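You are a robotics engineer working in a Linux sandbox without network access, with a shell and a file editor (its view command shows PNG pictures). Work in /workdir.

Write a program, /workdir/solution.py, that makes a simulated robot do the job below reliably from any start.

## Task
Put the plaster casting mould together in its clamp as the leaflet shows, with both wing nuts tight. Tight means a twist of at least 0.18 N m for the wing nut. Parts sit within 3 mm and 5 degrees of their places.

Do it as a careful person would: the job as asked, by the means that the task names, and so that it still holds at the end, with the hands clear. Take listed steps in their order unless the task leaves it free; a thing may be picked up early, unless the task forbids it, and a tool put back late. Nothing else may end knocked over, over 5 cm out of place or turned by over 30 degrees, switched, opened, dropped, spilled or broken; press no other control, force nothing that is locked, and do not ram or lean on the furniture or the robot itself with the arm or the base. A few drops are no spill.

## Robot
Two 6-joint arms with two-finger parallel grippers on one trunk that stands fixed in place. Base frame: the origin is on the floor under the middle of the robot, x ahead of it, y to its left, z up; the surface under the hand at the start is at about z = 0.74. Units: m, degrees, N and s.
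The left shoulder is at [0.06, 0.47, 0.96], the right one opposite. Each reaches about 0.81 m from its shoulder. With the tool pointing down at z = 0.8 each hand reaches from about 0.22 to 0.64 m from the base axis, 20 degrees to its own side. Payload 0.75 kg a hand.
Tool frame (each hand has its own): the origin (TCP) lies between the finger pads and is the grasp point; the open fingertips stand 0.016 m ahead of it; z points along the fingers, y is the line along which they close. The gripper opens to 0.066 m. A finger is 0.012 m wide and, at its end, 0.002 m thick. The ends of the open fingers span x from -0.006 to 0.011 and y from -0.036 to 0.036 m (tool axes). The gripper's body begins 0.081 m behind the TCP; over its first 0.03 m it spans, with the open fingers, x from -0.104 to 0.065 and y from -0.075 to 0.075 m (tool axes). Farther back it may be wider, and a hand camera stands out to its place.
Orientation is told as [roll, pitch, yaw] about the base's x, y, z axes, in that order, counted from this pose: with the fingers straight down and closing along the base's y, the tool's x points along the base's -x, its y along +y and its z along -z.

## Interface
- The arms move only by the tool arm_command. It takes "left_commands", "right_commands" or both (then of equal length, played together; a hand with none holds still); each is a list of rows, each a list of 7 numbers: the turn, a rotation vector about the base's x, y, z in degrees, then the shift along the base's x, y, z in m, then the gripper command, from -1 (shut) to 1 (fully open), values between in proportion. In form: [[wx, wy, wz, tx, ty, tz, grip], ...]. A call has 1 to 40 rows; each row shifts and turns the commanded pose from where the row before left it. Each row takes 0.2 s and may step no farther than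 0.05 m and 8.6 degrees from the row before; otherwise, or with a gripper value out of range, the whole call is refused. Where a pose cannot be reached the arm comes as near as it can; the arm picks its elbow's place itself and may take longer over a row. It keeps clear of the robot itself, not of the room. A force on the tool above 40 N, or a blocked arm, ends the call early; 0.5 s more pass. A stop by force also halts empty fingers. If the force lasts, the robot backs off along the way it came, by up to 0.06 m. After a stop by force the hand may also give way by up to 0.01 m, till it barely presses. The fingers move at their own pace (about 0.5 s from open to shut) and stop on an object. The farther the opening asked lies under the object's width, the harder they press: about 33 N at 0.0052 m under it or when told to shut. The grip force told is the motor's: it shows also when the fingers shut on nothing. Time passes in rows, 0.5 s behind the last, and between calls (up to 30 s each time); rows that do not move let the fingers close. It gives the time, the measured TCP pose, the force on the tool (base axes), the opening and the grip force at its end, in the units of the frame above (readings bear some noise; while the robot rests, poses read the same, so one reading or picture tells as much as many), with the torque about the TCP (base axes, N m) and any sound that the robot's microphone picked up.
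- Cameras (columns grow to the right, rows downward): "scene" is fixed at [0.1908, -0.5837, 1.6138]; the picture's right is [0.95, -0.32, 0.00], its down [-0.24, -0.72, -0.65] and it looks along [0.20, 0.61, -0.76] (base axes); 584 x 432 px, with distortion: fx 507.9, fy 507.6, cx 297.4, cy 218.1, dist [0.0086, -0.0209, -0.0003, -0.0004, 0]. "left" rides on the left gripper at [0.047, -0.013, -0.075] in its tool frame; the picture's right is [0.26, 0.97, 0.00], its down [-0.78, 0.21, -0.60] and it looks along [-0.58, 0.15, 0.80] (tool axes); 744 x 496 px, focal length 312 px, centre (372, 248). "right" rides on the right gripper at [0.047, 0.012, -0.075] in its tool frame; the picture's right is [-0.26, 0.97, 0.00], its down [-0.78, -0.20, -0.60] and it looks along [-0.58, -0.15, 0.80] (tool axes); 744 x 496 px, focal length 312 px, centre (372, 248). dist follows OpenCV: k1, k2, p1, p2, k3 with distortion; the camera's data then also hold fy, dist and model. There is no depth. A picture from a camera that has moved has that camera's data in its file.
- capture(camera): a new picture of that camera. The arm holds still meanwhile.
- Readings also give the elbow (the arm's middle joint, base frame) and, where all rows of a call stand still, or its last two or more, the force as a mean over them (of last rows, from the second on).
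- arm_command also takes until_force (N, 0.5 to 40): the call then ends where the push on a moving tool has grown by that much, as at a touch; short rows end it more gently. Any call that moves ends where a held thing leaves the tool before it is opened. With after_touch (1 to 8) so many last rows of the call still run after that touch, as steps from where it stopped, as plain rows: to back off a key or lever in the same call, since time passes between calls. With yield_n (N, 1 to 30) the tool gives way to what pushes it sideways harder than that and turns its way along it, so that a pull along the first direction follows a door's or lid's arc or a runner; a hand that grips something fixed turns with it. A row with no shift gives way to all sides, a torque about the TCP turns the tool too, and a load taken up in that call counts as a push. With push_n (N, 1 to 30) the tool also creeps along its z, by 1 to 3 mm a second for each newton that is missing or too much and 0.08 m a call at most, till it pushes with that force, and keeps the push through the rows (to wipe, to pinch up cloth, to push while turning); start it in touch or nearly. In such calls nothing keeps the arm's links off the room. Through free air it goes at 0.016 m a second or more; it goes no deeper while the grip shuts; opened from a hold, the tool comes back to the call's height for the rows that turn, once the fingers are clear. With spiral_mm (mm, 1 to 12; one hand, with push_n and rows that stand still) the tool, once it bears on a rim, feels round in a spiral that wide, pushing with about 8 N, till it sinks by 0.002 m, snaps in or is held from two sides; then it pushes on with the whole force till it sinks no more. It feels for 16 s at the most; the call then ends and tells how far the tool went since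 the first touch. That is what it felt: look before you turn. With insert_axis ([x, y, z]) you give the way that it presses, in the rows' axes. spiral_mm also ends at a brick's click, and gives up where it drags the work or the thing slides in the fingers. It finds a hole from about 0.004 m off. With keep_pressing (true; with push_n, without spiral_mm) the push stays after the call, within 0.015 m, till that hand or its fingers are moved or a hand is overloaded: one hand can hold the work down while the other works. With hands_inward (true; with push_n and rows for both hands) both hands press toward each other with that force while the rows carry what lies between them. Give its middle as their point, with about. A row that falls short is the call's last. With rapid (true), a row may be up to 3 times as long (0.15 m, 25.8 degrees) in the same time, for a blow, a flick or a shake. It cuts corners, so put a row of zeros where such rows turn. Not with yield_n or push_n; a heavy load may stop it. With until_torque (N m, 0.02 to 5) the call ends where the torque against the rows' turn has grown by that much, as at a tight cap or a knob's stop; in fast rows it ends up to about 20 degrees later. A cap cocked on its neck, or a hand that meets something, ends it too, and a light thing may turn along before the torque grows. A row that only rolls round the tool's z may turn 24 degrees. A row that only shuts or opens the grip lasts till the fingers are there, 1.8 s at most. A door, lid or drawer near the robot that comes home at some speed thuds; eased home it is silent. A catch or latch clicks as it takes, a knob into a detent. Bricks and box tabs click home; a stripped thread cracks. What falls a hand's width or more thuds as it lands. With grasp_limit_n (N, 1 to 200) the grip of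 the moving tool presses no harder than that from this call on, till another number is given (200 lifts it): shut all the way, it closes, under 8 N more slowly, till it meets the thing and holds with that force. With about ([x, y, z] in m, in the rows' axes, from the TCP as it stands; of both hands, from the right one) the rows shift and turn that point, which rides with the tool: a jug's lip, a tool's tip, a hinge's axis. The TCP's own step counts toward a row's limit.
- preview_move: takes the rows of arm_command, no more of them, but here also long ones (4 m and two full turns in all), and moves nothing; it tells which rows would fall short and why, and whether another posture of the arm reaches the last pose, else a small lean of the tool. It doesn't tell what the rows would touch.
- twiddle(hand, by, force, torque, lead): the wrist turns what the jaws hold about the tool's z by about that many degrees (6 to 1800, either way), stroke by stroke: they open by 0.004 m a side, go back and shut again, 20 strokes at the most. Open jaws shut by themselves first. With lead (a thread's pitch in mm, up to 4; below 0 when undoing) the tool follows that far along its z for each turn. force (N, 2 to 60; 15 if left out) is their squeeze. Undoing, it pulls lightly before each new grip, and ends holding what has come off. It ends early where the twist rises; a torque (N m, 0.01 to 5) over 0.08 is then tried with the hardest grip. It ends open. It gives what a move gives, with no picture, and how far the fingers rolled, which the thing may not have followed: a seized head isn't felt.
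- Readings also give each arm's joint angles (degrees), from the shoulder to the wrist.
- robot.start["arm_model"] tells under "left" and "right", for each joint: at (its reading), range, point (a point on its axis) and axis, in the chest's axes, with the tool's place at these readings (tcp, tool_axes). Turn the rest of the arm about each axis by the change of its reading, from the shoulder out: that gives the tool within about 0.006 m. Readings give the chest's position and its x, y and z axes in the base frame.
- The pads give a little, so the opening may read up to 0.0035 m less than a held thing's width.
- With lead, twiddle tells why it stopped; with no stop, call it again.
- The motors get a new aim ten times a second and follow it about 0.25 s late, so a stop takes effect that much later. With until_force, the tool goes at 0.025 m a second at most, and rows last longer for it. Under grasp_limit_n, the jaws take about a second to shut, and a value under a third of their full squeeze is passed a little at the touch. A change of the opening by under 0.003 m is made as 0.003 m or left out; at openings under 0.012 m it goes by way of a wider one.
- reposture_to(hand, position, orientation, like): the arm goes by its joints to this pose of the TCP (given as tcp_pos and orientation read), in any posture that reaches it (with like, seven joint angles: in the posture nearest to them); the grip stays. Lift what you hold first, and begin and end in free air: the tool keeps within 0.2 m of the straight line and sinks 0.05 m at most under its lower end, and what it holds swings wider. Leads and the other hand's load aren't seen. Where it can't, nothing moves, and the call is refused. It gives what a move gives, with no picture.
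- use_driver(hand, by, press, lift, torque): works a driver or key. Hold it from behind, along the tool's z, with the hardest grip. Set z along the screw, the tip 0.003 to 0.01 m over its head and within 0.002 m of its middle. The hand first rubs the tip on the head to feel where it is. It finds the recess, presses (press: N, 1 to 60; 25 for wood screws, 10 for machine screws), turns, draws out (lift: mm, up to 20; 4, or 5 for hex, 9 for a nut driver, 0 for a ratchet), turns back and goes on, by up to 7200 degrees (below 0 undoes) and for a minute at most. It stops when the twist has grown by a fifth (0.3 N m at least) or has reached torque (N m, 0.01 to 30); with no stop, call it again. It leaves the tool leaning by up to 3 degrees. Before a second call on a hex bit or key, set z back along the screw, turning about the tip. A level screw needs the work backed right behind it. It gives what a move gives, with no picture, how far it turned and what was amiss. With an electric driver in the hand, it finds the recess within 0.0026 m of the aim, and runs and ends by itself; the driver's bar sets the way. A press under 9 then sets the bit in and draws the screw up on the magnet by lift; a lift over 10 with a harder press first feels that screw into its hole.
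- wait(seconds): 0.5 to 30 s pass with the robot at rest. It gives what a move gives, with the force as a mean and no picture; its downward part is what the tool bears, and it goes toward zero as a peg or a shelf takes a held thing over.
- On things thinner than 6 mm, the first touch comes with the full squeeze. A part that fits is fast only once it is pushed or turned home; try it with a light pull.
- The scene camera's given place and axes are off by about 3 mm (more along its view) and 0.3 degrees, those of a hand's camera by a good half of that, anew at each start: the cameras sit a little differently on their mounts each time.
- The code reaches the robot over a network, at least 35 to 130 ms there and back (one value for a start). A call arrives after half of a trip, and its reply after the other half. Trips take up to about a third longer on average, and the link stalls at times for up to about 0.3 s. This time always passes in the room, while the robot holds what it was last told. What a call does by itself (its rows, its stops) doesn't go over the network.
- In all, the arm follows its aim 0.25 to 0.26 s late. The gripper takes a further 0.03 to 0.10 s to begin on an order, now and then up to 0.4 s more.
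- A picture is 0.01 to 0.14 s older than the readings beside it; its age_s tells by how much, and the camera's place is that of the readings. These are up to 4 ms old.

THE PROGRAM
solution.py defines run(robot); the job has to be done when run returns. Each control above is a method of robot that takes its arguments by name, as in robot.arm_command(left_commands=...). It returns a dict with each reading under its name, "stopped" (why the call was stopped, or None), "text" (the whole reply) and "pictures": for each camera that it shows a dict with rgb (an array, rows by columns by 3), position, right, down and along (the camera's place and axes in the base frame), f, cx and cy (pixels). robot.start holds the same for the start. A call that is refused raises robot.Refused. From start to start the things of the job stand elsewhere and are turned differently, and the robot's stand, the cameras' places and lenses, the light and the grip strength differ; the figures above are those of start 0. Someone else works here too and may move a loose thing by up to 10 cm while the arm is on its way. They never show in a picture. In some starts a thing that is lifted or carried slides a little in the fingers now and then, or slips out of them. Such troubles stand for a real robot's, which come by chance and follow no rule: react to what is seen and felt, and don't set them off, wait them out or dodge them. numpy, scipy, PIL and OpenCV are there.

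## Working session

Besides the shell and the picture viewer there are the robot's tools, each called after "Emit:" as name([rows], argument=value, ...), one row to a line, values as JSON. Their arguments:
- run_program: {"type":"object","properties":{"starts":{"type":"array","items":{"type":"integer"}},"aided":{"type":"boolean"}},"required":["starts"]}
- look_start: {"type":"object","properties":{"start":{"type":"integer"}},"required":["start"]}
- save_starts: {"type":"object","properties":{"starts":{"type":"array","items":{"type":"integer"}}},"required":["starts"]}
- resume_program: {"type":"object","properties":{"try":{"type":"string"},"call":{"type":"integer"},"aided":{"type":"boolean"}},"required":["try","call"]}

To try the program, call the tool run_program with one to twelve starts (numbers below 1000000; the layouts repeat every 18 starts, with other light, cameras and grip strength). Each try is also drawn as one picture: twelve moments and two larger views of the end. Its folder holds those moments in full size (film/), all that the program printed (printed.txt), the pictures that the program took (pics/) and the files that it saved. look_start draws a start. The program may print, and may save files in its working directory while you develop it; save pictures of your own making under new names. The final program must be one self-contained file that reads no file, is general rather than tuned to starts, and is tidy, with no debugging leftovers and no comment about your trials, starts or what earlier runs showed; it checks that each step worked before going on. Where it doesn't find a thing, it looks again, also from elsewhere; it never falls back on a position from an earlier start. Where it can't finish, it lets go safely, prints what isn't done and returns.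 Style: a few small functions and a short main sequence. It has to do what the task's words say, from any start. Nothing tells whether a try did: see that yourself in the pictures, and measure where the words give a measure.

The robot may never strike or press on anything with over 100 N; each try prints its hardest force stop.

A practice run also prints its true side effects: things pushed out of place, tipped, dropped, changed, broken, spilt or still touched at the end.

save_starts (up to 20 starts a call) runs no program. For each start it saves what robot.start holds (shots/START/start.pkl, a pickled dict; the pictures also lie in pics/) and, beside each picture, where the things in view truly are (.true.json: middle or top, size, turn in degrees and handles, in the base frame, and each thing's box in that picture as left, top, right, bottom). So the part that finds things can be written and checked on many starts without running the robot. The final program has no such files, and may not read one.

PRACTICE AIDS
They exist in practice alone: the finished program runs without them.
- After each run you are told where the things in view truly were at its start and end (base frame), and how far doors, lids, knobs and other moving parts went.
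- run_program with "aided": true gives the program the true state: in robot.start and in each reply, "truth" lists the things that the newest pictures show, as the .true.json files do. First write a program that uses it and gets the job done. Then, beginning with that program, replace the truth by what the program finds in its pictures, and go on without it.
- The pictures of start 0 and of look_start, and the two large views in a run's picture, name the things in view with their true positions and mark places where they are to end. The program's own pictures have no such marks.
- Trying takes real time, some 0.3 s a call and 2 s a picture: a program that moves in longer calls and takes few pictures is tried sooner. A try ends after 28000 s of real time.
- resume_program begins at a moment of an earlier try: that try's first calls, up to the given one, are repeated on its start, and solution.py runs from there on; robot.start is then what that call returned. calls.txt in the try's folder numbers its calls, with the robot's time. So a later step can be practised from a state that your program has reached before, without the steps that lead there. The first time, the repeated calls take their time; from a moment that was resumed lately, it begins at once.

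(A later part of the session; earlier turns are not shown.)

```bash
cd /workdir; cat src/p6_handle.py
```

```text
# ---------------------------------------------------------------- picking and placing

COLLAR_Z = FOOT_FLOOR + SIDE_HEIGHT - RECESS
BAR_Z = BOARD_TOP + COLLAR_Z + COLLAR_HEIGHT
THREAD = 7.5
THREAD_Z = BAR_Z + BAR_HEIGHT + THREAD
Step = namedtuple("Step", "name kind pose rim outward wall leans", defaults=(0, 0, (0,)))
STEPS = [
    Step("foot", "foot", shift(z=BOARD_TOP), RECESS),
    Step("back side", "side", shift(z=FOOT_FLOOR) @ turn("z", -90), RECESS, 5, leans=range(0, 16, 3)),
    Step("left side", "side", shift(z=FOOT_FLOOR), RECESS, 5, SIDE_HEIGHT),
    Step("right side", "side", shift(z=FOOT_FLOOR) @ turn("z", 180), RECESS, 5, SIDE_HEIGHT),
    Step("front side", "side", shift(z=FOOT_FLOOR) @ turn("z", 90), RECESS, 6, SIDE_HEIGHT),
    Step("collar", "collar", shift(z=COLLAR_Z), RECESS),
    Step("bar", "bar", shift(z=BAR_Z), ROD_TOP - BAR_Z),
    Step("left wing nut", "nut", shift(0, ROD_Y, THREAD_Z), ROD_TOP - THREAD_Z),
    Step("right wing nut", "nut", shift(0, -ROD_Y, THREAD_Z), ROD_TOP - THREAD_Z),
]
MOULD = Shape(square(56, 56, BOARD_TOP, BAR_Z, PLASTER), box(-25, 25, -103, 103, BAR_Z, BAR_Z + BAR_HEIGHT), step=5)
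FINGERTIPS = TIP + [[0, 10, 0], [0, -10, 0]]


def seats(cell, step):
    """The poses in which a part may go into its place. The sides and the collar go by the foot."""
    base = cell.foot if step.kind in ("side", "collar") else cell.clamp
    heel = shift(*SHAPES[step.kind].sole[0])
    return [Target(step.pose @ turn("z", yaw) @ heel @ turn("x", lean) @ inv(heel), lean / 2, step, base)
            for yaw in range(0, 360, 15 if step.kind == "nut" else SYMMETRY[step.kind]) for lean in step.leans]


def seated(cell, step):
    """The part that is in a step's place, if any."""
    return next((thing for thing in cell.parts if thing.seat is step), None)


def undone(cell):
    return [step for step in STEPS if not seated(cell, step)]


def spots_for(cell, thing):
    """Free spots on the table, rated for the next step that needs such a part."""
    return free_spots(cell, thing, seats(cell, next(step for step in undone(cell) if step.kind == thing.kind)))


def offsets(thing, pose):
    """How far the corners of a part's sole lie from where they would be at a pose."""
    return carry(thing.pose(), thing.shape.sole) - carry(pose, thing.shape.sole)


def check_hold(cell, arm, watched=False, poses=()):
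    """See how the part lies in the hand, with the other hand's camera too if it watches; it may have slid or turned."""
    thing = arm.load
    fingertips = inv(thing.local()) @ shift(*TIP)
    thing.drift(SLIP / 2, fingertips)
    views = [cell.look(eye) for eye in [arm] + [cell.other(arm)] * watched]
    tool, obstacles = arm.tool.pose(), cell.obstacles() + TABLE_AND_TRUNK
    up = tool[2, :3]
    moves = [np.r_[-way * up, 0, 0, 0] for way in (0, -5, 5, 10)] + [
        np.r_[0, 0, 0, angle * axis] for angle in (-7, 7) for axis in (up, np.eye(3)[1])]
    for _ in range(3):
        rivals = [shift(*TIP) @ twist(move) @ shift(*-TIP) @ thing.local() for move in moves] + list(poses)
        rivals = [T for T in rivals if all(clearance(thing.shape, tool @ T, *obstacle) > -4 for obstacle in obstacles)]
        if not measure_from(views, thing, rivals, 2 * SLIP, fingertips):
            break


def close_in(cell, arm, thing, tool):
    """Bring the open fingers round a part, to a pose in its frame; gives whether they got there."""
    thing.origin = thing.pose()
    cell.park(but=arm)
    cell.travel(arm, arm.within_reach(thing.origin @ tool @ shift(z=-BACK_OFF)))
    for back, tolerance in ((22, 2.5), (0, 1.5)):
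        cell.look(arm)
        if thing.lost or norm(offsets(thing, thing.origin), axis=1).max() > 15:
            raise Trouble(f"the {thing.kind} is not where it was")
        if not arm.settle(arm.within_reach(thing.pose() @ tool @ shift(z=-back)), FINGERTIPS, tolerance):
            return False
    return True


def back_off(arm):
    arm.slide(arm.within_reach(arm.tool.pose() @ shift(z=-BACK_OFF)))


def pick(cell, move):
    """Take a part and lift it; if it isn't held as it should be, let it go again where it stood."""
    arm, thing, grasp = move.arm, move.thing, move.grasp
    arm.opening = grasp.opening
    if close_in(cell, arm, thing, grasp.pose):
        arm.grip(0)
    if not arm.opening and abs(arm.width - grasp.width) <= 7 and arm.width > 0.8:
        down = arm.tool.pose()
        arm.load = thing.put(inv(down) @ thing.pose(), loose(2, 2), arm.tool)
        arm.slide(arm.within_reach(shift(z=25) @ down))
        check_hold(cell, arm, poses=[] if grasp.firm else [inv(grasp.skewed(share)) for share in (0.5, 0)])
        if thing.score > 0.35 and norm(carry(thing.local() @ grasp.pose, TIP) - TIP) < 10:
            return
        arm.slide(down)
        arm.load = None
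        thing.lay(thing.origin, 4, 4)
    arm.grip(grasp.opening)
    back_off(arm)
    cell.look(arm)
    raise Trouble(f"the fingers did not get a good hold of the {thing.kind}")


def pass_neighbours(cell, arm, target):
    """Lower the held side past the tops of its neighbours, from well outside its place."""
    thing = arm.load
    for _ in range(3):
        check_hold(cell, arm, watched=True)
        high, low = (arm.within_reach(T @ inv(thing.local())) for T in (target.entrance(), target.above()))
        arm.settle(high, carry(thing.local(), thing.shape.sole), 4)
        hovering = arm.command
        arm.slide(low)
        if offsets(thing, target.above())[:, 2].mean() < 20:
            return
        arm.send(arm.rows(hovering, 0.3))
    raise Trouble("the side catches on its neighbour")


def insert(cell, arm, target):
    """Bring the held part down into its place, unless it has turned in the hand so that this is out of reach.

    A side is drawn in against the foot's boss, which centres it. The bar and the nuts may feel for the rods.
    """
    thing, rim, outward = arm.load, target.rim, target.outward
    entered = rim - 2.5

    def tool(height, outward=0):
        return target.pose(height, outward) @ inv(thing.local())

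    def height():
        check_hold(cell, arm, watched=bool(target.step))
        return offsets(thing, target.pose())[:, 2].mean()

    def aside():
        return norm(offsets(thing, target.pose())[:, :2].mean(0)) > 3 + outward / 2

    for attempt in range(5):
        for lift, tolerance in ((9, 2.5), (5, 1.1 if target.step and not outward else 2)):
            height()
            if target.step and not arm.reaches(tool(rim + lift, outward)):
                return False
            arm.settle(tool(rim + lift, outward), carry(thing.local(), thing.shape.sole), tolerance)
        hovering = arm.command
        arm.slide(tool(rim + 2, outward), tool(rim + 1, -outward / 2), tool(rim - 5, -outward / 2))
        if not target.step:
            return True
        now = height()
        if now > max(1.5, rim - 6):
            circle = [turn("z", a) @ [2.5, 0, -2 - a / 60, 0] for a in range(0, 361, 45)]
            arm.slide(tool(now + 2), *[shift(*v[:3]) @ tool(now, -outward / 4) for v in circle], tool(now - 8))
            now = height()
        if now > entered and attempt and thing.kind in ("bar", "nut") and not aside():
            arm.send(arm.rows(arm.command, 1) * 2, push_n=5, spiral_mm=4, insert_axis=[0, 0, -1])
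            now = height()
        if 2.5 < now < entered and not aside():
            arm.slide(tool(-5))
            now = height()
        if abs(now) < min(entered, 4.5) and not aside():
            return True
        arm.send(arm.rows(hovering, 0.3))
        arm.slide(shift(z=8) @ arm.tool.pose())
        arm.synchronise()
    raise Trouble(f"the {thing.kind} does not go into its place")


def take_as_seated(thing, target):
    thing.put(target.local if thing.kind == "nut" else target.step.pose, PLAY[thing.kind], target.base)
    thing.seat, thing.lost, thing.fell, thing.turned = target.step, False, False, 0


def confirm(cell, thing, views=()):
    """Look from new viewpoints till it is clear that a part is in its seat. Close by, it counts as loose; else as lost."""
    seat, nut = thing.anchor, thing.kind == "nut"
    nearby = [shift(z=z) @ seat @ turn("z", yaw) for z in (0, 3, 6) for yaw in range(0, 1 + 165 * nut, 15)]
    corners = thing.shape.sole * (not nut)
    further = ([cell.look_at(arm, thing.middle(), 230, roll, 10)] for roll, arm in product((0, 70), cell.arms))
    for views in chain([views], further):
        views = [view for view in views if view and agreement(view, thing) is not None]
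        if not views:
            continue
        if min(agreement(view, thing) for view in views) >= 0.7:
            return
        measure_from(views, thing, nearby, loose(2.5, 3))
        moved = norm(carry(thing.local(), corners) - carry(seat, corners), axis=1).max() > 3.5 + 2.5 * nut
        if moved and thing.score >= TRUSTED and min(agreement(view, thing) or 0 for view in views) > 0.4:
            thing.put(thing.pose(), loose(1, 1)).seat = None
            return
        thing.put(seat, PLAY[thing.kind], thing.parent)
        if not moved and thing.score >= TRUSTED:
            return
    thing.lose()


def check_seat(cell, arm, thing):
    """See with both cameras that a part has stayed in its seat and has knocked no side out."""
    def unseen(part):
        return max((score for score in (agreement(view, part) for view in views) if score is not None), default=1) < 0.3

    views = [cell.look(eye) for eye in (arm, cell.other(arm))]
    doubtful = [part for part in cell.parts if part.seat and part is not thing and part.kind == thing.kind == "side" and unseen(part)]
    confirm(cell, thing, views)
    for part in doubtful:
        confirm(cell, part)


def recover(cell, things):
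    """Find those of the parts that are lost. One that fell right above the next free place may have dropped into it."""
    for thing in things:
        if thing.fell and thing.kind == undone(cell)[0].kind:
            target = seats(cell, undone(cell)[0])[0]
            if thing.anchor is None or norm(offsets(thing, target.pose())[:, :2].mean(0)) < 50:
                take_as_seated(thing, target)
                confirm(cell, thing)
    cell.find(things)


def place(cell, arm, target):
    """Put the held part down at a target, draw back and see where it is."""
    thing, step = arm.load, target.step
    entrance, above, down = (T @ inv(thing.local()) for T in (target.entrance(), target.above(), target.pose()))
    cell.travel(arm, arm.within_reach(entrance))
    if step:
        cell.watch(arm, thing, target.pose(), [entrance, above, down, down @ shift(z=-BACK_OFF)])
    if target.wall:
        pass_neighbours(cell, arm, target)
    if not insert(cell, arm, target):
        return
    arm.load = None
    arm.grip(target.opening(arm.width))
    if step:
        take_as_seated(thing, target)
        back_off(arm)
        check_seat(cell, arm, thing)
    else:
        thing.lay(upright(thing.pose()), 2, 2).regrasps += 1
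        back_off(arm)
        cell.look(arm)


def target_for_load(cell, arm, targets):
    """The best target for the way that a part really lies in the hand, if any."""
    for cell.margin in (4, 2, 0, -3):
        target = best_target(cell, arm, arm.load, inv(arm.load.local()), arm.width, targets)[1]
        if target:
            return target
    return None


def set_down(cell):
    """Put whatever is held on a free spot of the table, or else back where it came from."""
    for arm in cell.arms:
        if arm.load:
            place(cell, arm, target_for_load(cell, arm, spots_for(cell, arm.load)) or Target(arm.load.origin, 0))


def carry_out(cell, move):
    """Pick a part and put it at one of the move's targets, or else on the table."""
    try:
        pick(cell, move)
        for _ in range(4):
            target = move.arm.load and target_for_load(cell, move.arm, move.targets)
            if target:
                place(cell, move.arm, target)
        if move.arm.load:
            raise Trouble(f"the {move.thing.kind} has turned too far in the hand")
    except Trouble as trouble:
        print(f"Trying again, since {trouble}.")
        discourage(move)
        with suppress(Trouble):
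            set_down(cell)
    recover(cell, [thing for thing in cell.parts if thing is move.thing or thing.fell and thing.anchor is not None])


def hemmed_in(cell, thing):
    """Whether the finished mould would make a part much harder to take."""
    cell.margin = 5
    now, cell.reserved = access(cell, thing), [(MOULD, cell.clamp.pose())]
    later, cell.reserved = access(cell, thing), []
    return later > now + 2 * REGRASP


def fetch_early(cell):
    """Bring out the parts that the finished mould would hem in."""
    for thing, _ in product(cell.parts[1:], range(3)):
        if not thing.lost and hemmed_in(cell, thing):
            move = best_move(cell, thing, spots_for(cell, thing))
            if move.cost < DEAD_END:
                carry_out(cell, move)


def assemble(cell):
    """Work through the leaflet, always at the first step that isn't done."""
    tries = Counter()
    while undone(cell):
        step = undone(cell)[0]
        tries[step.name] += 1
        if tries[step.name] > 18:
            raise Trouble(f"the {step.name} could not be put in place")
        parts = [thing for thing in cell.parts if thing.kind == step.kind and not thing.seat]
        if all(thing.lost for thing in parts):
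            recover(cell, parts)
            if seated(cell, step):
                continue
        found = [thing for thing in parts if not thing.lost]
        standing = [thing for thing in found if not tipped(thing.pose())]
        move = standing and plan(cell, standing, seats(cell, step))
        if move:
            carry_out(cell, move)
        elif not found:
            raise Trouble(f"the {step.kind} was not found")
        elif not any(rescue(cell, thing) for thing in sorted(found, key=standing.__contains__)):
            tries[step.name] += 6
            for thing in found:
                thing.lose()
```

```bash
cd /workdir/dev; python show.py 71.154 87,89 2 1.3; cat show.py; cat ../src/p4_cell.py
```

```text
from lib import *
# show.py run n,n,n [cols] [zoom x0 y0 x1 y1] [raw]
a=sys.argv[1:]; raw='raw' in a; a=[x for x in a if x!='raw']; ims=[]
for n in a[1].split(','):
    r,n=n.split(':') if ':' in n else (a[0],n)
    c,arm,v,d=load(r,int(n)); z=int(a[3]) if len(a)>3 else 1
    im=cv2.resize(np.ascontiguousarray(v.rgb[:,:,::-1]).astype(np.uint8),None,fx=z,fy=z,interpolation=cv2.INTER_CUBIC) if raw else draw(v,z)
    im=cv2.copyMakeBorder(im,0,496*z-im.shape[0],0,744*z-im.shape[1],0)
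    if len(a)>4: x0,y0,x1,y1=[int(k)*z for k in a[4:8]]; im=im[y0:y1,x0:x1].copy()
    cv2.putText(im,'%s:%s'%(r,n),(5,im.shape[0]-8),0,0.7,(255,0,255),2); ims.append(im)
mont(ims,int(a[2]) if len(a)>2 else 2)


# ---------------------------------------------------------------- looking and moving about

KINDS = ["clamp", "leaflet", "foot", "collar", "bar", "side", "side", "side", "side", "nut", "nut"]
PARKED = np.array([65, -20, 105, 0, 95, 0])
PLAY = {"foot": flat(0.7, 0.5), "side": flat(0.4, 0.4), "collar": flat(0.5, 0.4),
        "bar": np.array([0.7, 0.7, 0.2, 0.2, 0.2, 0.4]), "nut": np.array([0.15, 0.15, 0.4, 0.2, 0.2, 6])}
SLIP = np.array([1, 0.4, 1, 1, 1.5, 1.2])
ROOMY, LEVELS = 22, (0, 90, 130, 170, 210, 250, 290, 340)


class Cell:
    """The robot and everything that it knows of its table."""

    def __init__(self, robot):
        self.robot, self.belief = robot, Belief()
        self.things = [Thing(self.belief, kind) for kind in KINDS]
        self.clamp, self.foot, self.parts = self.things[0], self.things[2], self.things[2:]
        self.margin, self.reserved = 5, []
        self.arms = [Arm(robot, self.belief, hand) for hand in SHOULDER]
        self.scene = Frame(self.belief).put(camera_pose(robot.start["pictures"]["scene"]), loose(3, 0.3))

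    def capture(self, arm):
        if arm is None:
            return View(self.robot.capture(camera="scene")["pictures"]["scene"], self.scene, self.things)
        picture = self.robot.capture(camera=arm.hand)["pictures"][arm.hand]
        arm.linkage.q = joints(arm.hand, camera_pose(picture) @ inv(arm.mount))
        if np.abs(arm.linkage.q - arm.seen_at).max() > 0.05:
            arm.tool.put(np.eye(4), loose(0.7, 0.15), arm.linkage)
            arm.linkage.drift(np.full(6, 0.06))
        arm.seen_at = arm.linkage.q
        return View(picture, arm.camera, self.things + [a.fingers for a in self.arms])

    def other(self, arm):
        return self.arms[arm is self.arms[0]]

    def look(self, arm=None, seek=()):
        """Take a picture and bring what is known up to date; search it for lost things of the kinds in seek."""
        view = self.capture(arm)
        if arm and not arm.load:
            measure(view, arm.fingers)
        for thing in sorted(view.known(), key=lambda t: t.parent is not None and not t.seat):
            if thing.kind in ("leaflet", "fingers") or thing.fell:
                continue
            if thing.seat:
                thing.rattle(PLAY[thing.kind])
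            elif thing.parent is None and thing is not self.clamp:
                thing.nudge(1.5, 1.5)
            thing.score = measure(view, thing)
            if thing.score is not None and thing.parent is None and thing is not self.clamp:
                thing.lost = thing.score < (NEEDED[thing.kind] if thing.lost else TRUSTED)
        moved = {t.kind for t in self.things if t.lost and t.score is not None}
        for kind in sorted(moved | set(seek), key=KINDS.index):
            search(view, [t for t in self.things if t.kind == kind and t.lost])
        return view

    def obstacles(self, but=()):
        held = [arm.load for arm in self.arms]
        return self.reserved + [(t.shape, t.pose()) for t in self.things
                                if t.anchor is not None and t not in held and t not in but]

    def room(self, arm, T, obstacles):
        """The least distance of the hand, with what it holds, from the obstacles."""
        moving = arm.body(T, max(arm.width, arm.opening))
        if arm.load:
            moving.append((arm.load.shape, T @ arm.load.local()))
        return min(clearance(*body, *obstacle) for body in moving for obstacle in obstacles + TABLE_AND_TRUNK)

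    def way(self, arm, goal, level):
        """Joint readings that lead up to a level, across and down to goal."""
        legs = []
        for T in (arm.tool.pose(), goal):
            rise = max(0, level - T[2, 3])
            legs.append([arm.aim(T)] + [arm.aim(arm.within_reach(shift(z=z) @ T)).clip(*STOPS)
                                        for z in np.linspace(0, rise, 2 + int(rise // 25))[1:] if rise])
        a, b = legs[0][-1], legs[1][-1]
        count = 2 + int((np.abs(b - a) / [3.5, 3.5, 5, 7, 7, 7]).max())
        return legs[0][1:] + list(np.linspace(a, b, count))[1:] + legs[1][-2::-1]

    def clearest_way(self, arm, goal, obstacles, levels):
        """The lowest way to goal that is clear, or else the clearest."""
        ends, best = [arm.tool.pose(), goal], (-np.inf, None)
        tight = [self.room(arm, T, obstacles) - 2 for T in ends]

        def spare(q):
            T = arm.true(q)
            needed = min(ROOMY, *(room + 0.1 * norm(untwist(inv(E) @ T)) for room, E in zip(tight, ends)))
            return self.room(arm, T, obstacles) - needed

        for level in levels:
            path = self.way(arm, goal, level)
            least = min(0, *map(spare, path))
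            best = max(best, (least - level / 200, path), key=lambda b: b[0])
            if least == 0:
                break
        return best[1]

    def travel(self, arm, goal):
        """Go to a pose, slowly over the last stretch near things. If the arm is stopped, it tries a high way once."""
        other = self.other(arm)
        obstacles = self.obstacles() + other.body(other.tool.pose(), other.opening)
        for levels in (LEVELS, LEVELS[-2:]):
            arm.synchronise(anyway=not arm.load and self.room(arm, arm.tool.pose(), obstacles) > ROOMY + 5)
            path = self.clearest_way(arm, goal, obstacles, levels)
            split = len(path)
            while split and self.room(arm, arm.true(path[split - 1]), obstacles) < ROOMY + 5:
                split -= 1
            if arm.follow(path[:split], 0.65 if arm.load else 0.9) and arm.follow(path[split:], 0.25):
                return
        raise Trouble("the arm was stopped on its way")

    def park(self, but=None):
        for arm in self.arms:
            if arm is not but and np.abs(arm.linkage.q - PARKED).max() > 5:
                self.travel(arm, arm.true(PARKED))

    def look_at(self, arm, point, distance, roll=0, tilt=0, seek=()):
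        """Look at a point from above, or as nearly so as the arm reaches."""
        self.park(but=arm)
        for lean in range(tilt, 70, 5):
            T = arm.viewpoint(point, distance, lean, roll)
            if arm.reaches(T) and self.room(arm, T, self.obstacles()) > 25:
                self.travel(arm, T)
                return self.look(arm, seek)
        return None

    def watch(self, arm, thing, pose, tools):
        """Bring the other hand's camera to where it best sees a thing at a pose while arm works at these tool poses."""
        watcher, points = self.other(arm), carry(pose, thing.shape.points[::7])
        obstacles = self.obstacles(but=[thing]) + [body for T in tools for body in arm.body(T, arm.opening)]
        best, watcher.opening = (np.inf, None), WIDEST
        for distance, tilt, swing in product((230, 270, 320, 380), (25, 40, 55), (-30, -15, 0, 15, 30)):
            T = watcher.viewpoint(carry(pose, thing.shape.centre) * [1, 1, 0.8], distance, tilt, swing=swing)
            cost = distance / 100 + ((tilt - 40) / 25) ** 2 + (swing / 50) ** 2
            if cost < best[0] and watcher.reaches(T) and self.room(watcher, T, obstacles) > 28:
                eye = (T @ watcher.mount)[:3, 3]
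                hidden = cast(obstacles, eye, unit(points - eye))[0] < norm(points - eye, axis=1) - 2
                best = min(best, (cost + 4 * hidden.mean(), T), key=lambda b: b[0])
        if best[1] is not None:
            self.travel(watcher, best[1])

    def nearest_arm(self, point):
        return min(self.arms, key=lambda arm: norm(SHOULDER[arm.hand] - point))

    def find(self, things):
        """Look for lost things with the scene camera, then with the hands: at any leads, and all over the table."""
        def missing():
            return {thing.kind for thing in things if thing.lost}

        def visits(lead):
            return sum(norm(lead.place - place) < 40 for place in visited)

        if not missing():
            return
        leads, visited = [Lead(0.7, t.kind, t.middle()) for t in things if t.lost and t.anchor is not None], []
        leads += [Lead(0.36, None, np.array([x, y, 0])) for y in (-150, -400, 100, 350, 550) for x in (400, 620)]
        self.park()
        view = self.look(seek=missing())
        while missing() and len(visited) < 26:
            found = [thing.middle() for thing in self.parts if not thing.lost]
            leads = [lead for lead in leads + (view.leads if view else [])
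                     if not lead.kind or lead.kind in missing() and all(norm(lead.place - p) > 25 for p in found)]
            lead = max(leads, key=lambda lead: lead.score - 0.2 * visits(lead))
            distance, roll = min(330, 170 + 1.5 * SHAPES[lead.kind or "clamp"].radius), (0, 70, -70)[visits(lead) % 3]
            view = self.look_at(self.nearest_arm(lead.place), lead.place, distance, roll, 10, missing())
            visited.append(lead.place)
            for thing in things:
                thing.fell |= thing.lost and thing.anchor is not None and len(visited) > 1
        for thing in things:
            if thing.lost:
                thing.put(None, FIRM)

    def survey(self):
        """Find the clamp, calibrate both arms on it, and find the parts."""
        self.park()
        self.look(seek=KINDS)
        self.find([self.clamp])
        if self.clamp.lost:
            raise Trouble("the clamp was not found")
        for arm in self.arms:
            good = 0
            for distance, roll, tilt in ((380, 0, 0), (320, 50, 0), (300, -50, 20), (350, 90, 0), (330, -20, 10)):
                if good < 3 and self.look_at(arm, self.clamp.pose()[:3, 3], distance, roll, tilt, seek=KINDS):
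                    good += (self.clamp.score or 0) >= TRUSTED
        self.find(self.parts)Traceback (most recent call last):
  File "/workdir/dev/show.py", line 6, in <module>
    c,arm,v,d=load(r,int(n)); z=int(a[3]) if len(a)>3 else 1
                                ~~~^^^^^^
ValueError: invalid literal for int() with base 10: '1.3'
```

View /tmp/a.png

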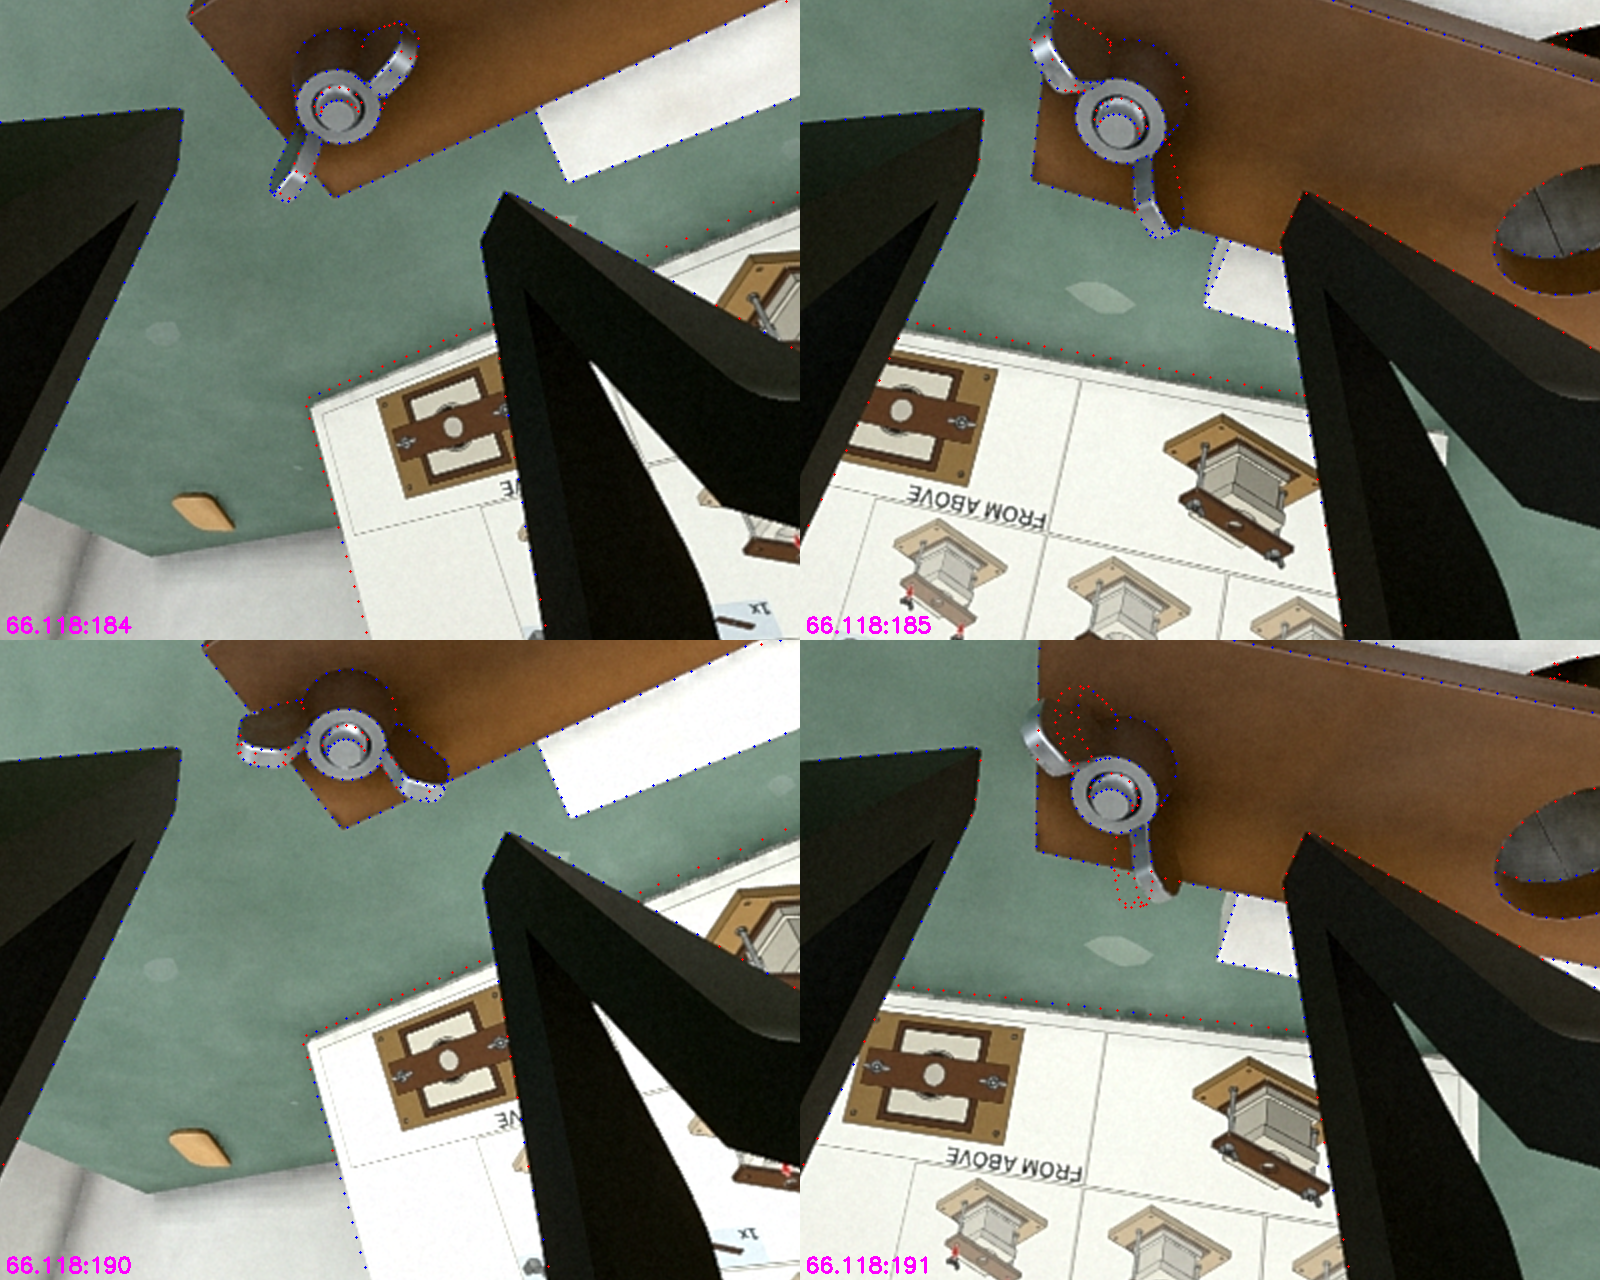

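```bash
cd /workdir/dev; python show.py 71.154 11,12,14,87 2 1
```

```text
(no output)
```

View /tmp/a.png

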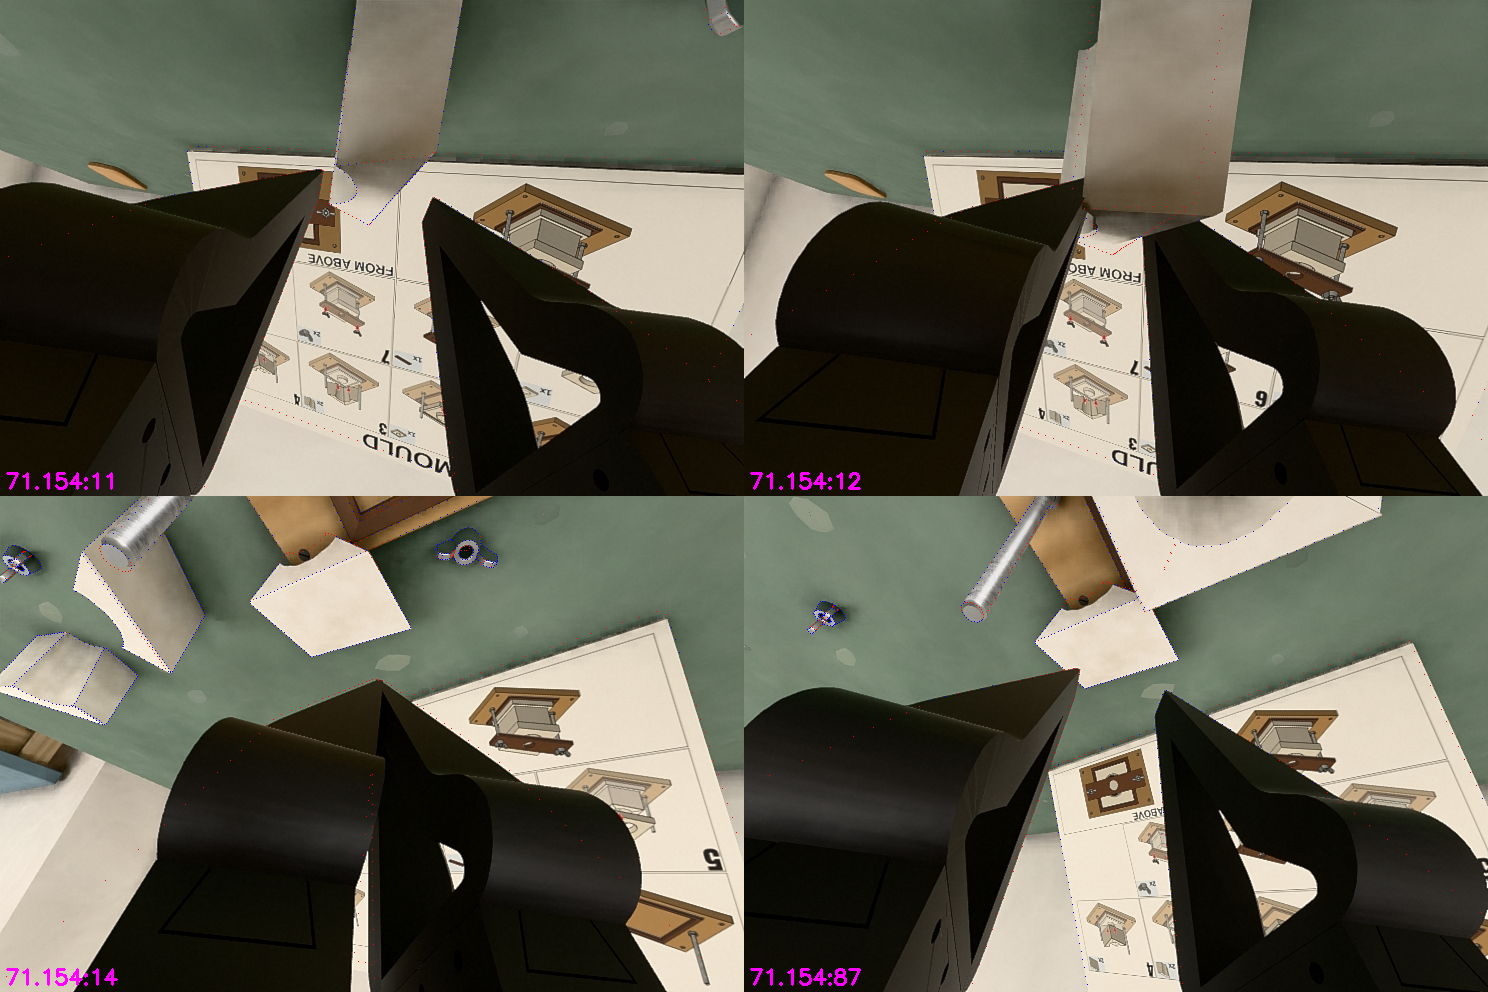

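```bash
cd /workdir/dev; python t25.py 71 2>&1 | cut -c1-260 | head -120
```

```text
071_start152 | R 2300+2073=4373(0.41) 2300+2120=4420(-0.08) | R 2300+2131=4431(0.69) | L 2313+2130=4443(0.55) | R 2313+2137=4450(0.77) | L 2313+2136=4449(0.49) | R 2312+2143=4455(0.76) | L 2312+2143=4455(0.49) | R 2312+2144=4456(0.85) | L 2312+2144=4456(0.58) 

071_start156 | R 2305+2026=4331(0.41) 2304+2078=4382(-0.06P) | R 2298+2117=4415(0.62) | L 2298+2117=4415(0.58) | R 2298+2122=4420(0.64) | L 2298+2121=4419(0.64) | R 2293+2155=4448(0.60) | L 2294+2155=4449(0.73) | R 2293+2158=4451(0.81) 

071_start159 | L 1988+2305=4293(-0.11) | L 2029+2305=4334(0.39) | R 2016+2326=4342(1.36) | L 2058+2326=4384(0.54) | R 2057+2326=4383(0.66) | L 2089+2326=4415(0.64) | R 2089+2326=4415(0.77) | L 2098+2326=4424(0.71) | R 2097+2327=4424(0.69) | L 2104+2327=4431(0.

071_start161 | L 2017+2315=4332(-0.02) | L 2059+2313=4372(0.44) | R 2058+2315=4373(1.33) | L 2098+2315=4413(0.59) | R 2098+2315=4413(0.70) | L 2107+2315=4422(0.64) | R 2106+2316=4422(0.76) | L 2129+2316=4445(0.76) | R 2128+2316=4444(0.51) | L 2130+2316=4446(0.

071_start187 | L 2087+2201=4288(0.09) 2148+2201=4349(0.19) | L 2190+2201=4391(0.50) | R 2190+2219=4409(0.59) | L 2198+2219=4417(0.67) | R 2198+2220=4418(0.59) 

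071_start199 | L 1946+2322=4268(-0.01) | L 1950+2322=4272(0.60) | R 1949+2333=4282(0.34) | L 1952+2333=4285(0.56) | R 1952+2333=4285(0.16) | L 1957+2332=4289(0.62) | R 1955+2334=4289(0.14) | L 1957+2334=4291(0.55) | R 1955+2340=4295(0.50) | L 1960+2340=4300(0.

071_start205 | L 1983+2294=4277(0.04) 2119+2294=4413(-0.04) | L 2134+2294=4428(0.75) | R 2134+2308=4442(0.35) | L 2138+2308=4446(0.76) | R 2139+2309=4448(0.34) | L 2140+2308=4448(0.82) | R 2141+2309=4450(0.27) | L 2143+2308=4451(0.65) | R 2144+2311=4455(0.34) 

071_start217 | L 1988+2258=4246(0.05) 2097+2258=4355(-0.03) | L 2140+2258=4398(0.49) | R 2140+2292=4432(0.33) | L 2140+2292=4432(0.72) | R 2140+2301=4441(0.40) | L 2141+2301=4442(0.82) | R 2141+2304=4445(0.63) | L 2142+2304=4446(0.93) | R 2142+2304=4446(0.40) 

071_start223 | L 2085+2200=4285(0.11) 2154+2200=4354(0.18) | L 2159+2200=4359(0.81) | R 2159+2219=4378(0.38) | L 2159+2219=4378(0.68) | R 2159+2233=4392(0.26) 

071_start235 | L 1937+2307=4244(0.02) 1985+2307=4292(-0.03) | L 1993+2307=4300(0.56) | R 1993+2307=4300(0.43) | L 2016+2307=4323(0.56) | R 2016+2307=4323(0.35) | L 2037+2307=4344(0.48) | R 2037+2318=4355(0.49) | L 2040+2318=4358(0.62) | R 2041+2321=4362(0.50) 

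071_start253 | L 2074+2569=4643(0.12) 2149+2569=4718(0.32) | L 2188+2569=4757(0.55) | R 2188+2600=4788(0.37) | L 2189+2600=4789(0.56) | R 2189+2617=4806(1.15) | L 2191+2617=4808(0.87) | R 2191+2620=4811(0.96) 
```

```bash
cd /workdir/dev; python ev.py 71 | cut -c1-420; cat t25.py t28.py
```

```text
== 071_start152 survey 25 | 37#10 foot r t-20/w42 (5,-0) | 70#23 side r t30/l5/w16 (3,0) | 110#38 side r t35/w16 (14,6,1) | 150#53 side r t15/w16 
  !! Trying again, since the side has slipped out of the hand.
  | 168#58 side r t-20/l-15/w16 * () | 190#64 side r t-15/w16 
  !! Trying again, since the side has slipped out of the hand.
  
     197#66 RESCUE side at [375. -253. 15.] back r 382 dir 210 
     212#68 ROLL right cost 0.8 opening 58 tool z [-2. 36. -93.] 
     218#70 RESCUED True side at [354. -294. 35.] up r 343 dir 39 | 230#73 side r t30/w16 (16,0) 
     252#83 RESCUE side at [399. 79. 15.] back r 517 dir 201 
     265#85 ROLL left cost 0.7 opening 58 tool z [29. -15. -95.] 
     270#87 RESCUED True side at [355. 102. 35.] up r 471 dir 26 | 280#90 side l t0/w16 * () | 303#96 side r t-15/w16 (15,3,0) | 342#111 collar l t35/w24 (6,0) | 373#124 bar l t-15/w50 * () | 396#130 bar r t30/w50 (26,16,-1) | 435#145 nut r t5/w38 * () | 456#151 nut l t-25/w38 (7,1) | 488#164 nut r t-10/w38 (7,0) | 513 r-nut r t4 g7.67: 147 293 395 542 682 825 941 1084 1231 1374 1481 1627 1785 1932 | 624 l-nut l t19 
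  !! The mould is together and both wing nuts are tight.
  real 3500 cpu 549
== 071_start154 survey 31 | 43#12 side l t-45/w16 * 
  !! Trying again, since the side has slipped out of the hand.
  | 61#17 nut l t-20/l-10/w38 * () | 79#23 foot l t0/w42 (3,0) | 113#36 side l t5/l-5/w16 (0) | 145#47 side r t5/w16 * () | 170#53 side l t5/w16 (13,1) | 207#66 side r t-5/w16 * () | 231#72 side l t-15/w16 (15,6,0) 
     262#85 RESCUE side at [586. 1. 24.] ridge r 704 dir 222 
     262#85 RESCUED False side at [586. 1. 24.] ridge r 704 dir 222 
     266#87 RESCUE side at [585. 2. 24.] ridge r 703 dir 222 
     266#87 RESCUED False side at [585. 2. 24.] ridge r 703 dir 222 
     272#89 RESCUE side at [585. 2. 24.] ridge r 703 dir 222 
     272#89 RESCUED False side at [585. 2. 24.] ridge r 703 dir 222 
  !! Stopped: the front side could not be put in place. Not done: front side, collar, bar, left wing nut, right wing nut, tightening.
  real 2002 cpu 400
== 071_start156 survey 31 | 43#12 foot r t-35/w42 (10,0) | 80#25 side r t30/l5/w16 (4,0) | 114#38 side r t35/w16 (14,7,1) | 158#53 side r t15/w16 (16,0) | 195#66 side r t-20/l-15/w16 * () | 215#72 side r t-15/w16 (14,0) | 247#85 collar l t35/w24 [249 left hand out of reach, approached as far as the arm can: row 13 ] (0) | 284#96 bar l t-10/w50 * () | 307#102 bar r t-30/w50 (26,16,0) 
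  !! Trying again, since the nut is not where it was.
  | 351#119 nut l t-25/w18 (10,1) | 385#132 nut r t-10/w38 (7,0) | 410 r-nut r t4 g7.52: 143 285 407 550 692 833 958 1075 1214 1356 1493 1640 1782 1927 | 523 l-nut l t16 g7.93: 131 279 423 566 710 851 974 1115 1251 1390 1535 1673 1790 1934 2077 2175 2274 [651 STOP : torque grew by amount asked] 2304 | 659 r-nut r t4 g0.50: 2025 [673 STOP : torque grew by amount asked] 2078 | 678 r-nut r t4 g0.11: 2116 | 705 l-nut l t
  !! The mould is together and both wing nuts are tight.
  real 2536 cpu 321
== 071_start159 survey 31 | 44#12 side l t45/s10/l-5/w16 * () | 65#18 foot l t-20/w42 (9,0) | 103#31 side r t-5/w16 * () | 126#37 side l t30/l-5/w16 (0) | 157#48 side l t-15/w16 (16,2,0) | 194#63 side r t35/l-5/w16 
  !! Trying again, since the side has turned too far in the hand.
  * () | 217#69 side l t-35/w16 (11,7,0) | 256#84 side r t5/w16 * () | 282#90 side l t-15/w16 (14,5,0) | 319#105 collar l t-15/w24 (6,0) | 355#118 bar l t30/w50 (26,16,1) 
  !! Trying again, since the nut is not where it was.
  | 404#136 nut r t5/w38 * () | 424#142 nut l t-10/w38 (5,0) | 454#155 nut r t30/w38 (7,6,10,16,7,-0) | 498 l-nut l t4 g7.86: 139 283 411 555 701 861 1000 1129 1272 1417 1562 1669 1819 1930 | 603 r-nut r t19 g7.72: 145 290 420 570 722 871 1025 1130 1277 1425 1548 1689 1832 1982 2129 2261 2288 [720 STOP : torque grew by amount asked] 2306 | 728 l-nut l t4 g0.68: [732 STOP : torque grew by amount asked] 1989 | 737 l-nu
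  !! The mould is together and both wing nuts are tight.
  real 3189 cpu 402
== 071_start161 survey 25 | 38#10 foot l t-20/w42 (7,0) | 74#23 side l t-35/l5/w16 (0) | 103#34 side r t0/w16 * () | 127#40 side l t-15/w16 (18,2,1) | 169#55 side r t35/l-5/w16 
  !! Trying again, since the side has turned too far in the hand.
  * () | 192#61 side l t-35/w16 (16,1) | 230#74 side r t20/w16 * () | 257#80 side l t-15/w16 (13,1) | 291#93 collar l t-15/w24 (3,1) | 322#106 bar l t-30/w50 (28,16,3) | 361#121 nut l t-25/w38 [398 STOP : it sank and bears again, or is held from two sides] (8,8,11,16,8,8,1) | 415#144 nut r t-25/w38 (8,0) | 441 l-nut l t4 g7.94: 139 283 411 555 695 838 946 1092 1235 1380 1486 1628 1772 1914 1929 | 550 r-nut r t19 g7.7
  !! The mould is together and both wing nuts are tight.
  real 3061 cpu 374
== 071_start187 survey 31 | 44#12 foot l t25/w42 [46 heard: thud] 
  !! Trying again, since the foot has slipped out of the hand.
  [61 confirm foot 15 calls -> lost] | 104#28 foot l t-30/w42 (2,0) | 136#41 side r t-5/w16 * () | 160#47 side l t30/l-5/w16 (0) | 193#58 side r t5/w16 * () | 215#64 side l t-20/w16 (14,6,1) | 253#79 side l t-40/w16 (12,6,0) | 289#94 side r t5/w16 * () 
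  !! Trying again, since the side has slipped out of the hand.
  | 332#105 side l t-20/w16 [357 confirm side 0 calls -> loose] (15,5,0) UNSEATED | 367#120 side l t-20/w16 (16,3,0) | 405#135 collar l t-20/w24 (8,0) | 438#148 bar l t40/s-12/w50 * () | 464#154 bar l t35/w50 (30,15,4) 
  !! Trying again, since the nut is not where it was.
  
  !! Trying again, since the nut is not where it was.
  | 519#174 nut l t35/w38 (8,0) | 550#187 nut r t40/w38 (7,1) | 578 l-nut l t7 g7.52: 161 314 460 607 751 879 1032 1177 1335 1476 1592 1743 1894 1937 | 687 r-nut l t34 g7.39: 1 3 3 5 10 104 217 266 357 356 357 456 559 627 692 763 805 908 918 931 931 938 1023 1125 1227 1258 1277 1342 1466 1518 1650 1817 1871 2013 2137 2235 2381 | 973 l-nut l t7 g0.56: 2087 2147 | 991 l-nut l t7 g0.25: 2190 | 1015 r-nut l t34 g-0.10: 2
  !! The mould is together and both wing nuts are tight.
  real 3154 cpu 454
== 071_start199 survey 31 | 42#12 foot l t35/w42 (1) | 73#23 side l t30/l-5/w16 (1) | 104#34 side r t5/w16 * () | 126#40 side l t-30/w16 (17,6,2) | 162#55 side r t0/w16 * () | 184#61 side l t45/l5/w16 (16,6,0) | 226#76 side r t-20/w16 * () | 248#82 side l t-20/l5/w16 (17,0) | 281#95 collar l t30/w24 (2,1) | 314#108 bar l t40/w50 (18,-0) | 350#121 nut l t-20/w38 (0) | 379#132 nut r t-35/w38 (4,0) | 403 l-nut l t13 g7.
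  !! Stopped: the wing nuts do not get tight. Not done: tightening.
  real 4634 cpu 460
== 071_start205 survey 31 | 45#12 foot l t25/w42 (2,0) | 80#25 side r t-5/w16 * () | 103#31 side l t30/l-5/w16 (0) | 140#44 side r t5/w16 * () | 164#50 side l t-20/w16 (17,6,1) | 202#65 side l t-40/w16 (15,5,-0) | 238#80 side r t5/w16 * 
  !! Trying again, since the side has slipped out of the hand.
  
     245#82 RESCUE side at [386. -149. 15.] back r 458 dir 275 
     255#84 ROLL right cost 0.2 opening 58 tool z [-25. 21. -95.] 
     264#87 RESCUED True side at [418. -179. 35.] up r 461 dir 97 | 278#90 side r t-10/w16 * () | 300#96 side l t-20/w16 (15,0) 
  !! Trying again, since the collar is not where it was.
  
  !! Trying again, since the collar is not where it was.
  | 338#111 collar l t35/w24 (4,0) | 377#124 bar l t40/s-12/w50 * () | 398#130 bar l t35/w50 (25,18,0) | 436#145 nut l t-15/w38 (7,1) | 470#158 nut l t-40/w38 (7,0) | 496 l-nut l t7 g7.79: 150 294 406 557 702 845 997 1125 1275 1422 1567 1716 1848 1935 | 606 r-nut l t34 g7.19: 91 162 273 293 360 475 476 538 661 669 675 674 785 893 997 1075 1189 1190 1248 1368 1425 1551 1615 1761 1868 1988 2131 2279 [829 STOP : torque 
  !! The mould is together and both wing nuts are tight.
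  real 3478 cpu 517
== 071_start217 survey 25 | 38#10 foot l t35/w42 (6,2) | 77#23 side l t30/l-5/w16 (0) | 111#34 side r t5/w16 * () | 135#40 side l t-30/w16 (16,7,1) | 173#55 side r t0/w16 * () | 194#61 side l t40/l5/w16 (18,0) | 232#74 side r t-20/w16 * () | 255#80 side l t-20/l5/w16 (14,1) | 287#93 collar l t30/w24 (5,0) | 318#106 bar l t40/w50 (21,-0) | 355#119 nut l t-20/w38 (7,0) | 388#132 nut r t-35/w38 (5,0) | 413 l-nut l t13 g
  !! The mould is together and both wing nuts are tight.
  real 3117 cpu 364
== 071_start223 survey 39 | 53#14 foot l t25/w42 (3,-0) | 91#27 side r t-5/w16 * () | 114#33 side l t30/l-5/w16 (0) | 149#44 side r t5/w16 * () | 172#50 side l t-20/w16 (12,6,1) | 210#65 side l t-40/w16 (13,6,-0) | 245#80 side r t5/w16 * () | 266#86 side l t-20/w16 (13,1) | 301#99 collar l t20/w24 (5,0) | 337#112 bar l t40/s-12/w50 * () 
  !! Trying again, since the bar has slipped out of the hand.
  | 375#122 bar l t35/w50 (26,11,2) | 413#137 nut l t-15/w38 (7,0) | 444#150 nut l t-40/w38 (7,3,-0) | 473 l-nut l t7 g7.54: 149 293 412 559 710 860 1012 1129 1280 1426 1573 1720 1847 1933 | 579 r-nut l t34 g7.30: 97 112 190 334 437 454 519 643 683 780 824 895 1015 1042 1148 1210 1224 1332 1421 1530 1612 1724 1871 1940 2101 2173 2194 2214 [796 STOP : torque grew by amount asked] 2200 | 802 l-nut l t7 g0.87: 2081 2151
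  !! The mould is together and both wing nuts are tight.
  real 2887 cpu 412
== 071_start235 survey 34 | 49#13 foot l t35/w42 (9,4,17,16,7,0) | 101#34 side l t30/l-5/w16 (1) | 138#45 side r t5/w16 * () | 164#51 side l t-30/w16 (15,4,5,20,18,1) | 212#72 side r t0/w16 * () | 240#78 side l t40/l5/w16 (14,0) | 279#91 side r t-20/w16 * () | 302#97 side l t-25/l5/w16 (14,7,0) | 339#112 collar l t30/w24 (10,0) | 373#125 bar l t40/w50 (27,13,0) | 414#140 nut l t-20/w38 (5,0) | 454#155 nut r t-35/w38 
  !! The mould is together and both wing nuts are tight.
  real 4077 cpu 449
== 071_start253 survey 31 | 41#12 foot l t35/w42 (3,-0) | 77#25 side l t30/l-5/w16 (0) | 109#36 side r t5/w16 * () | 133#42 side l t-30/w16 (14,3,1) | 171#57 side r t0/w16 * () | 195#63 side l t45/l5/w16 (16,6,0) | 235#78 side r t-20/w16 * () | 258#84 side l t-25/l5/w16 (14,8,-0) | 298#99 collar l t30/w24 (0) | 327#110 bar l t40/w50 (18,0) | 365#123 nut l t-20/w38 (7,0) | 399#136 nut r t-35/w38 (7,1) | 424 l-nut l t1
  !! The mould is together and both wing nuts are tight.
  real 2682 cpu 335
# total true rotation of both nuts, stroke by stroke in the tightening
import sys,glob,pickle,re,numpy as np
for d in sorted(sum((glob.glob('/workdir/runs/%03d_start%s'%(int(a.split('.')[0]),(a.split('.')+['*'])[1])) for a in sys.argv[1:]),[])):
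    L=open(d+'/printed.txt').read().split('\n'); tot={}; last={}; out=[]; on=False; Ts=[]; n=None; k=0
    for l in L:
        m=re.match(r'\[(\d+) \d+s\] +(.*)',l)
        if not m: continue
        t=m[2]
        if t.startswith('look'): n=int(t.split()[1])
        if t.startswith('SPANNER'):
            on=True; k+=1; side=t.split()[1][0]
            if k>2: out.append('| '+side.upper())
        if t.startswith('roll'): Ts.append((float(t.split()[3]),float(t.split()[5])))
        if on and t.startswith(('SPANNER','REL')):
            tr=[x for x in pickle.load(open(d+'/look_%03d.pkl'%n,'rb'))['truth'] or []]; bar=[x for x in tr if 'bar' in x['name']]
            for x in tr:
                if 'nut' in x['name'] and bar:
                    s='l' if x['centre'][1]>bar[0]['centre'][1] else 'r'
                    if s in last: dd=(last[s]-x['yaw']+40)%360-40; tot[s]=tot.get(s,0)+dd
                    last[s]=x['yaw']
            if t.startswith('REL'):
                if k>2 and Ts: out.append('%d+%d=%d(%.2f%s)'%(tot.get('l',0),tot.get('r',0),tot.get('l',0)+tot.get('r',0),max(x[0] for x in Ts),'P' if Ts[-1][1]>26 else ''))
            Ts=[]
    if on: print(d[-12:],' '.join(out),'\n')
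# count vs truth per stroke
import sys,glob,pickle,re,numpy as np
for d in sorted(sum((glob.glob('/workdir/runs/%03d_start%s'%(int(a.split('.')[0]),(a.split('.')+['*'])[1])) for a in sys.argv[1:]),[])):
    L=open(d+'/printed.txt').read().split('\n'); last={}; tot={}; n=None; rolls=[]
    print(d)
    for l in L:
        m=re.match(r'\[(\d+) \d+s\] +(.*)',l)
        if not m: continue
        t=m[2]
        if t.startswith('look'): n=int(t.split()[1]); sc=re.findall(r'nu\??(-?\d+)',t)
        if t.startswith('SPANNER'): side=t.split()[1][0]; print('  ',m[1],t)
        if t.startswith('roll'): rolls.append(t.split()[1]+'/'+t.split()[3])
        if t.startswith(('SPANNER','REL')):
            tr=[x for x in pickle.load(open(d+'/look_%03d.pkl'%n,'rb'))['truth'] or []]; bar=[x for x in tr if 'bar' in x['name']]
            dd=None;z=None
            for x in tr:
                if 'nut' in x['name'] and bar:
                    s='l' if x['centre'][1]>bar[0]['centre'][1] else 'r'
                    if s in last:
                        e=(last[s]-x['yaw']+60)%360-60; tot[s]=tot.get(s,0)+e
                        if s==side: dd=e; z=x['centre'][2]
                    last[s]=x['yaw']
            if t.startswith('REL'):
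                w=t.split(); print('     %s look %d met %s to %s gap %s turned %s true %s  count %s true %s z %s sc %s %s'%(m[1],n,w[2],rolls[-1] if rolls else '',w[4],w[8],dd,w[10],tot.get(side),z,sc,'<<<<' if dd is not None and abs(dd-float(w[8]))>12 else ''))
            rolls=[]
```

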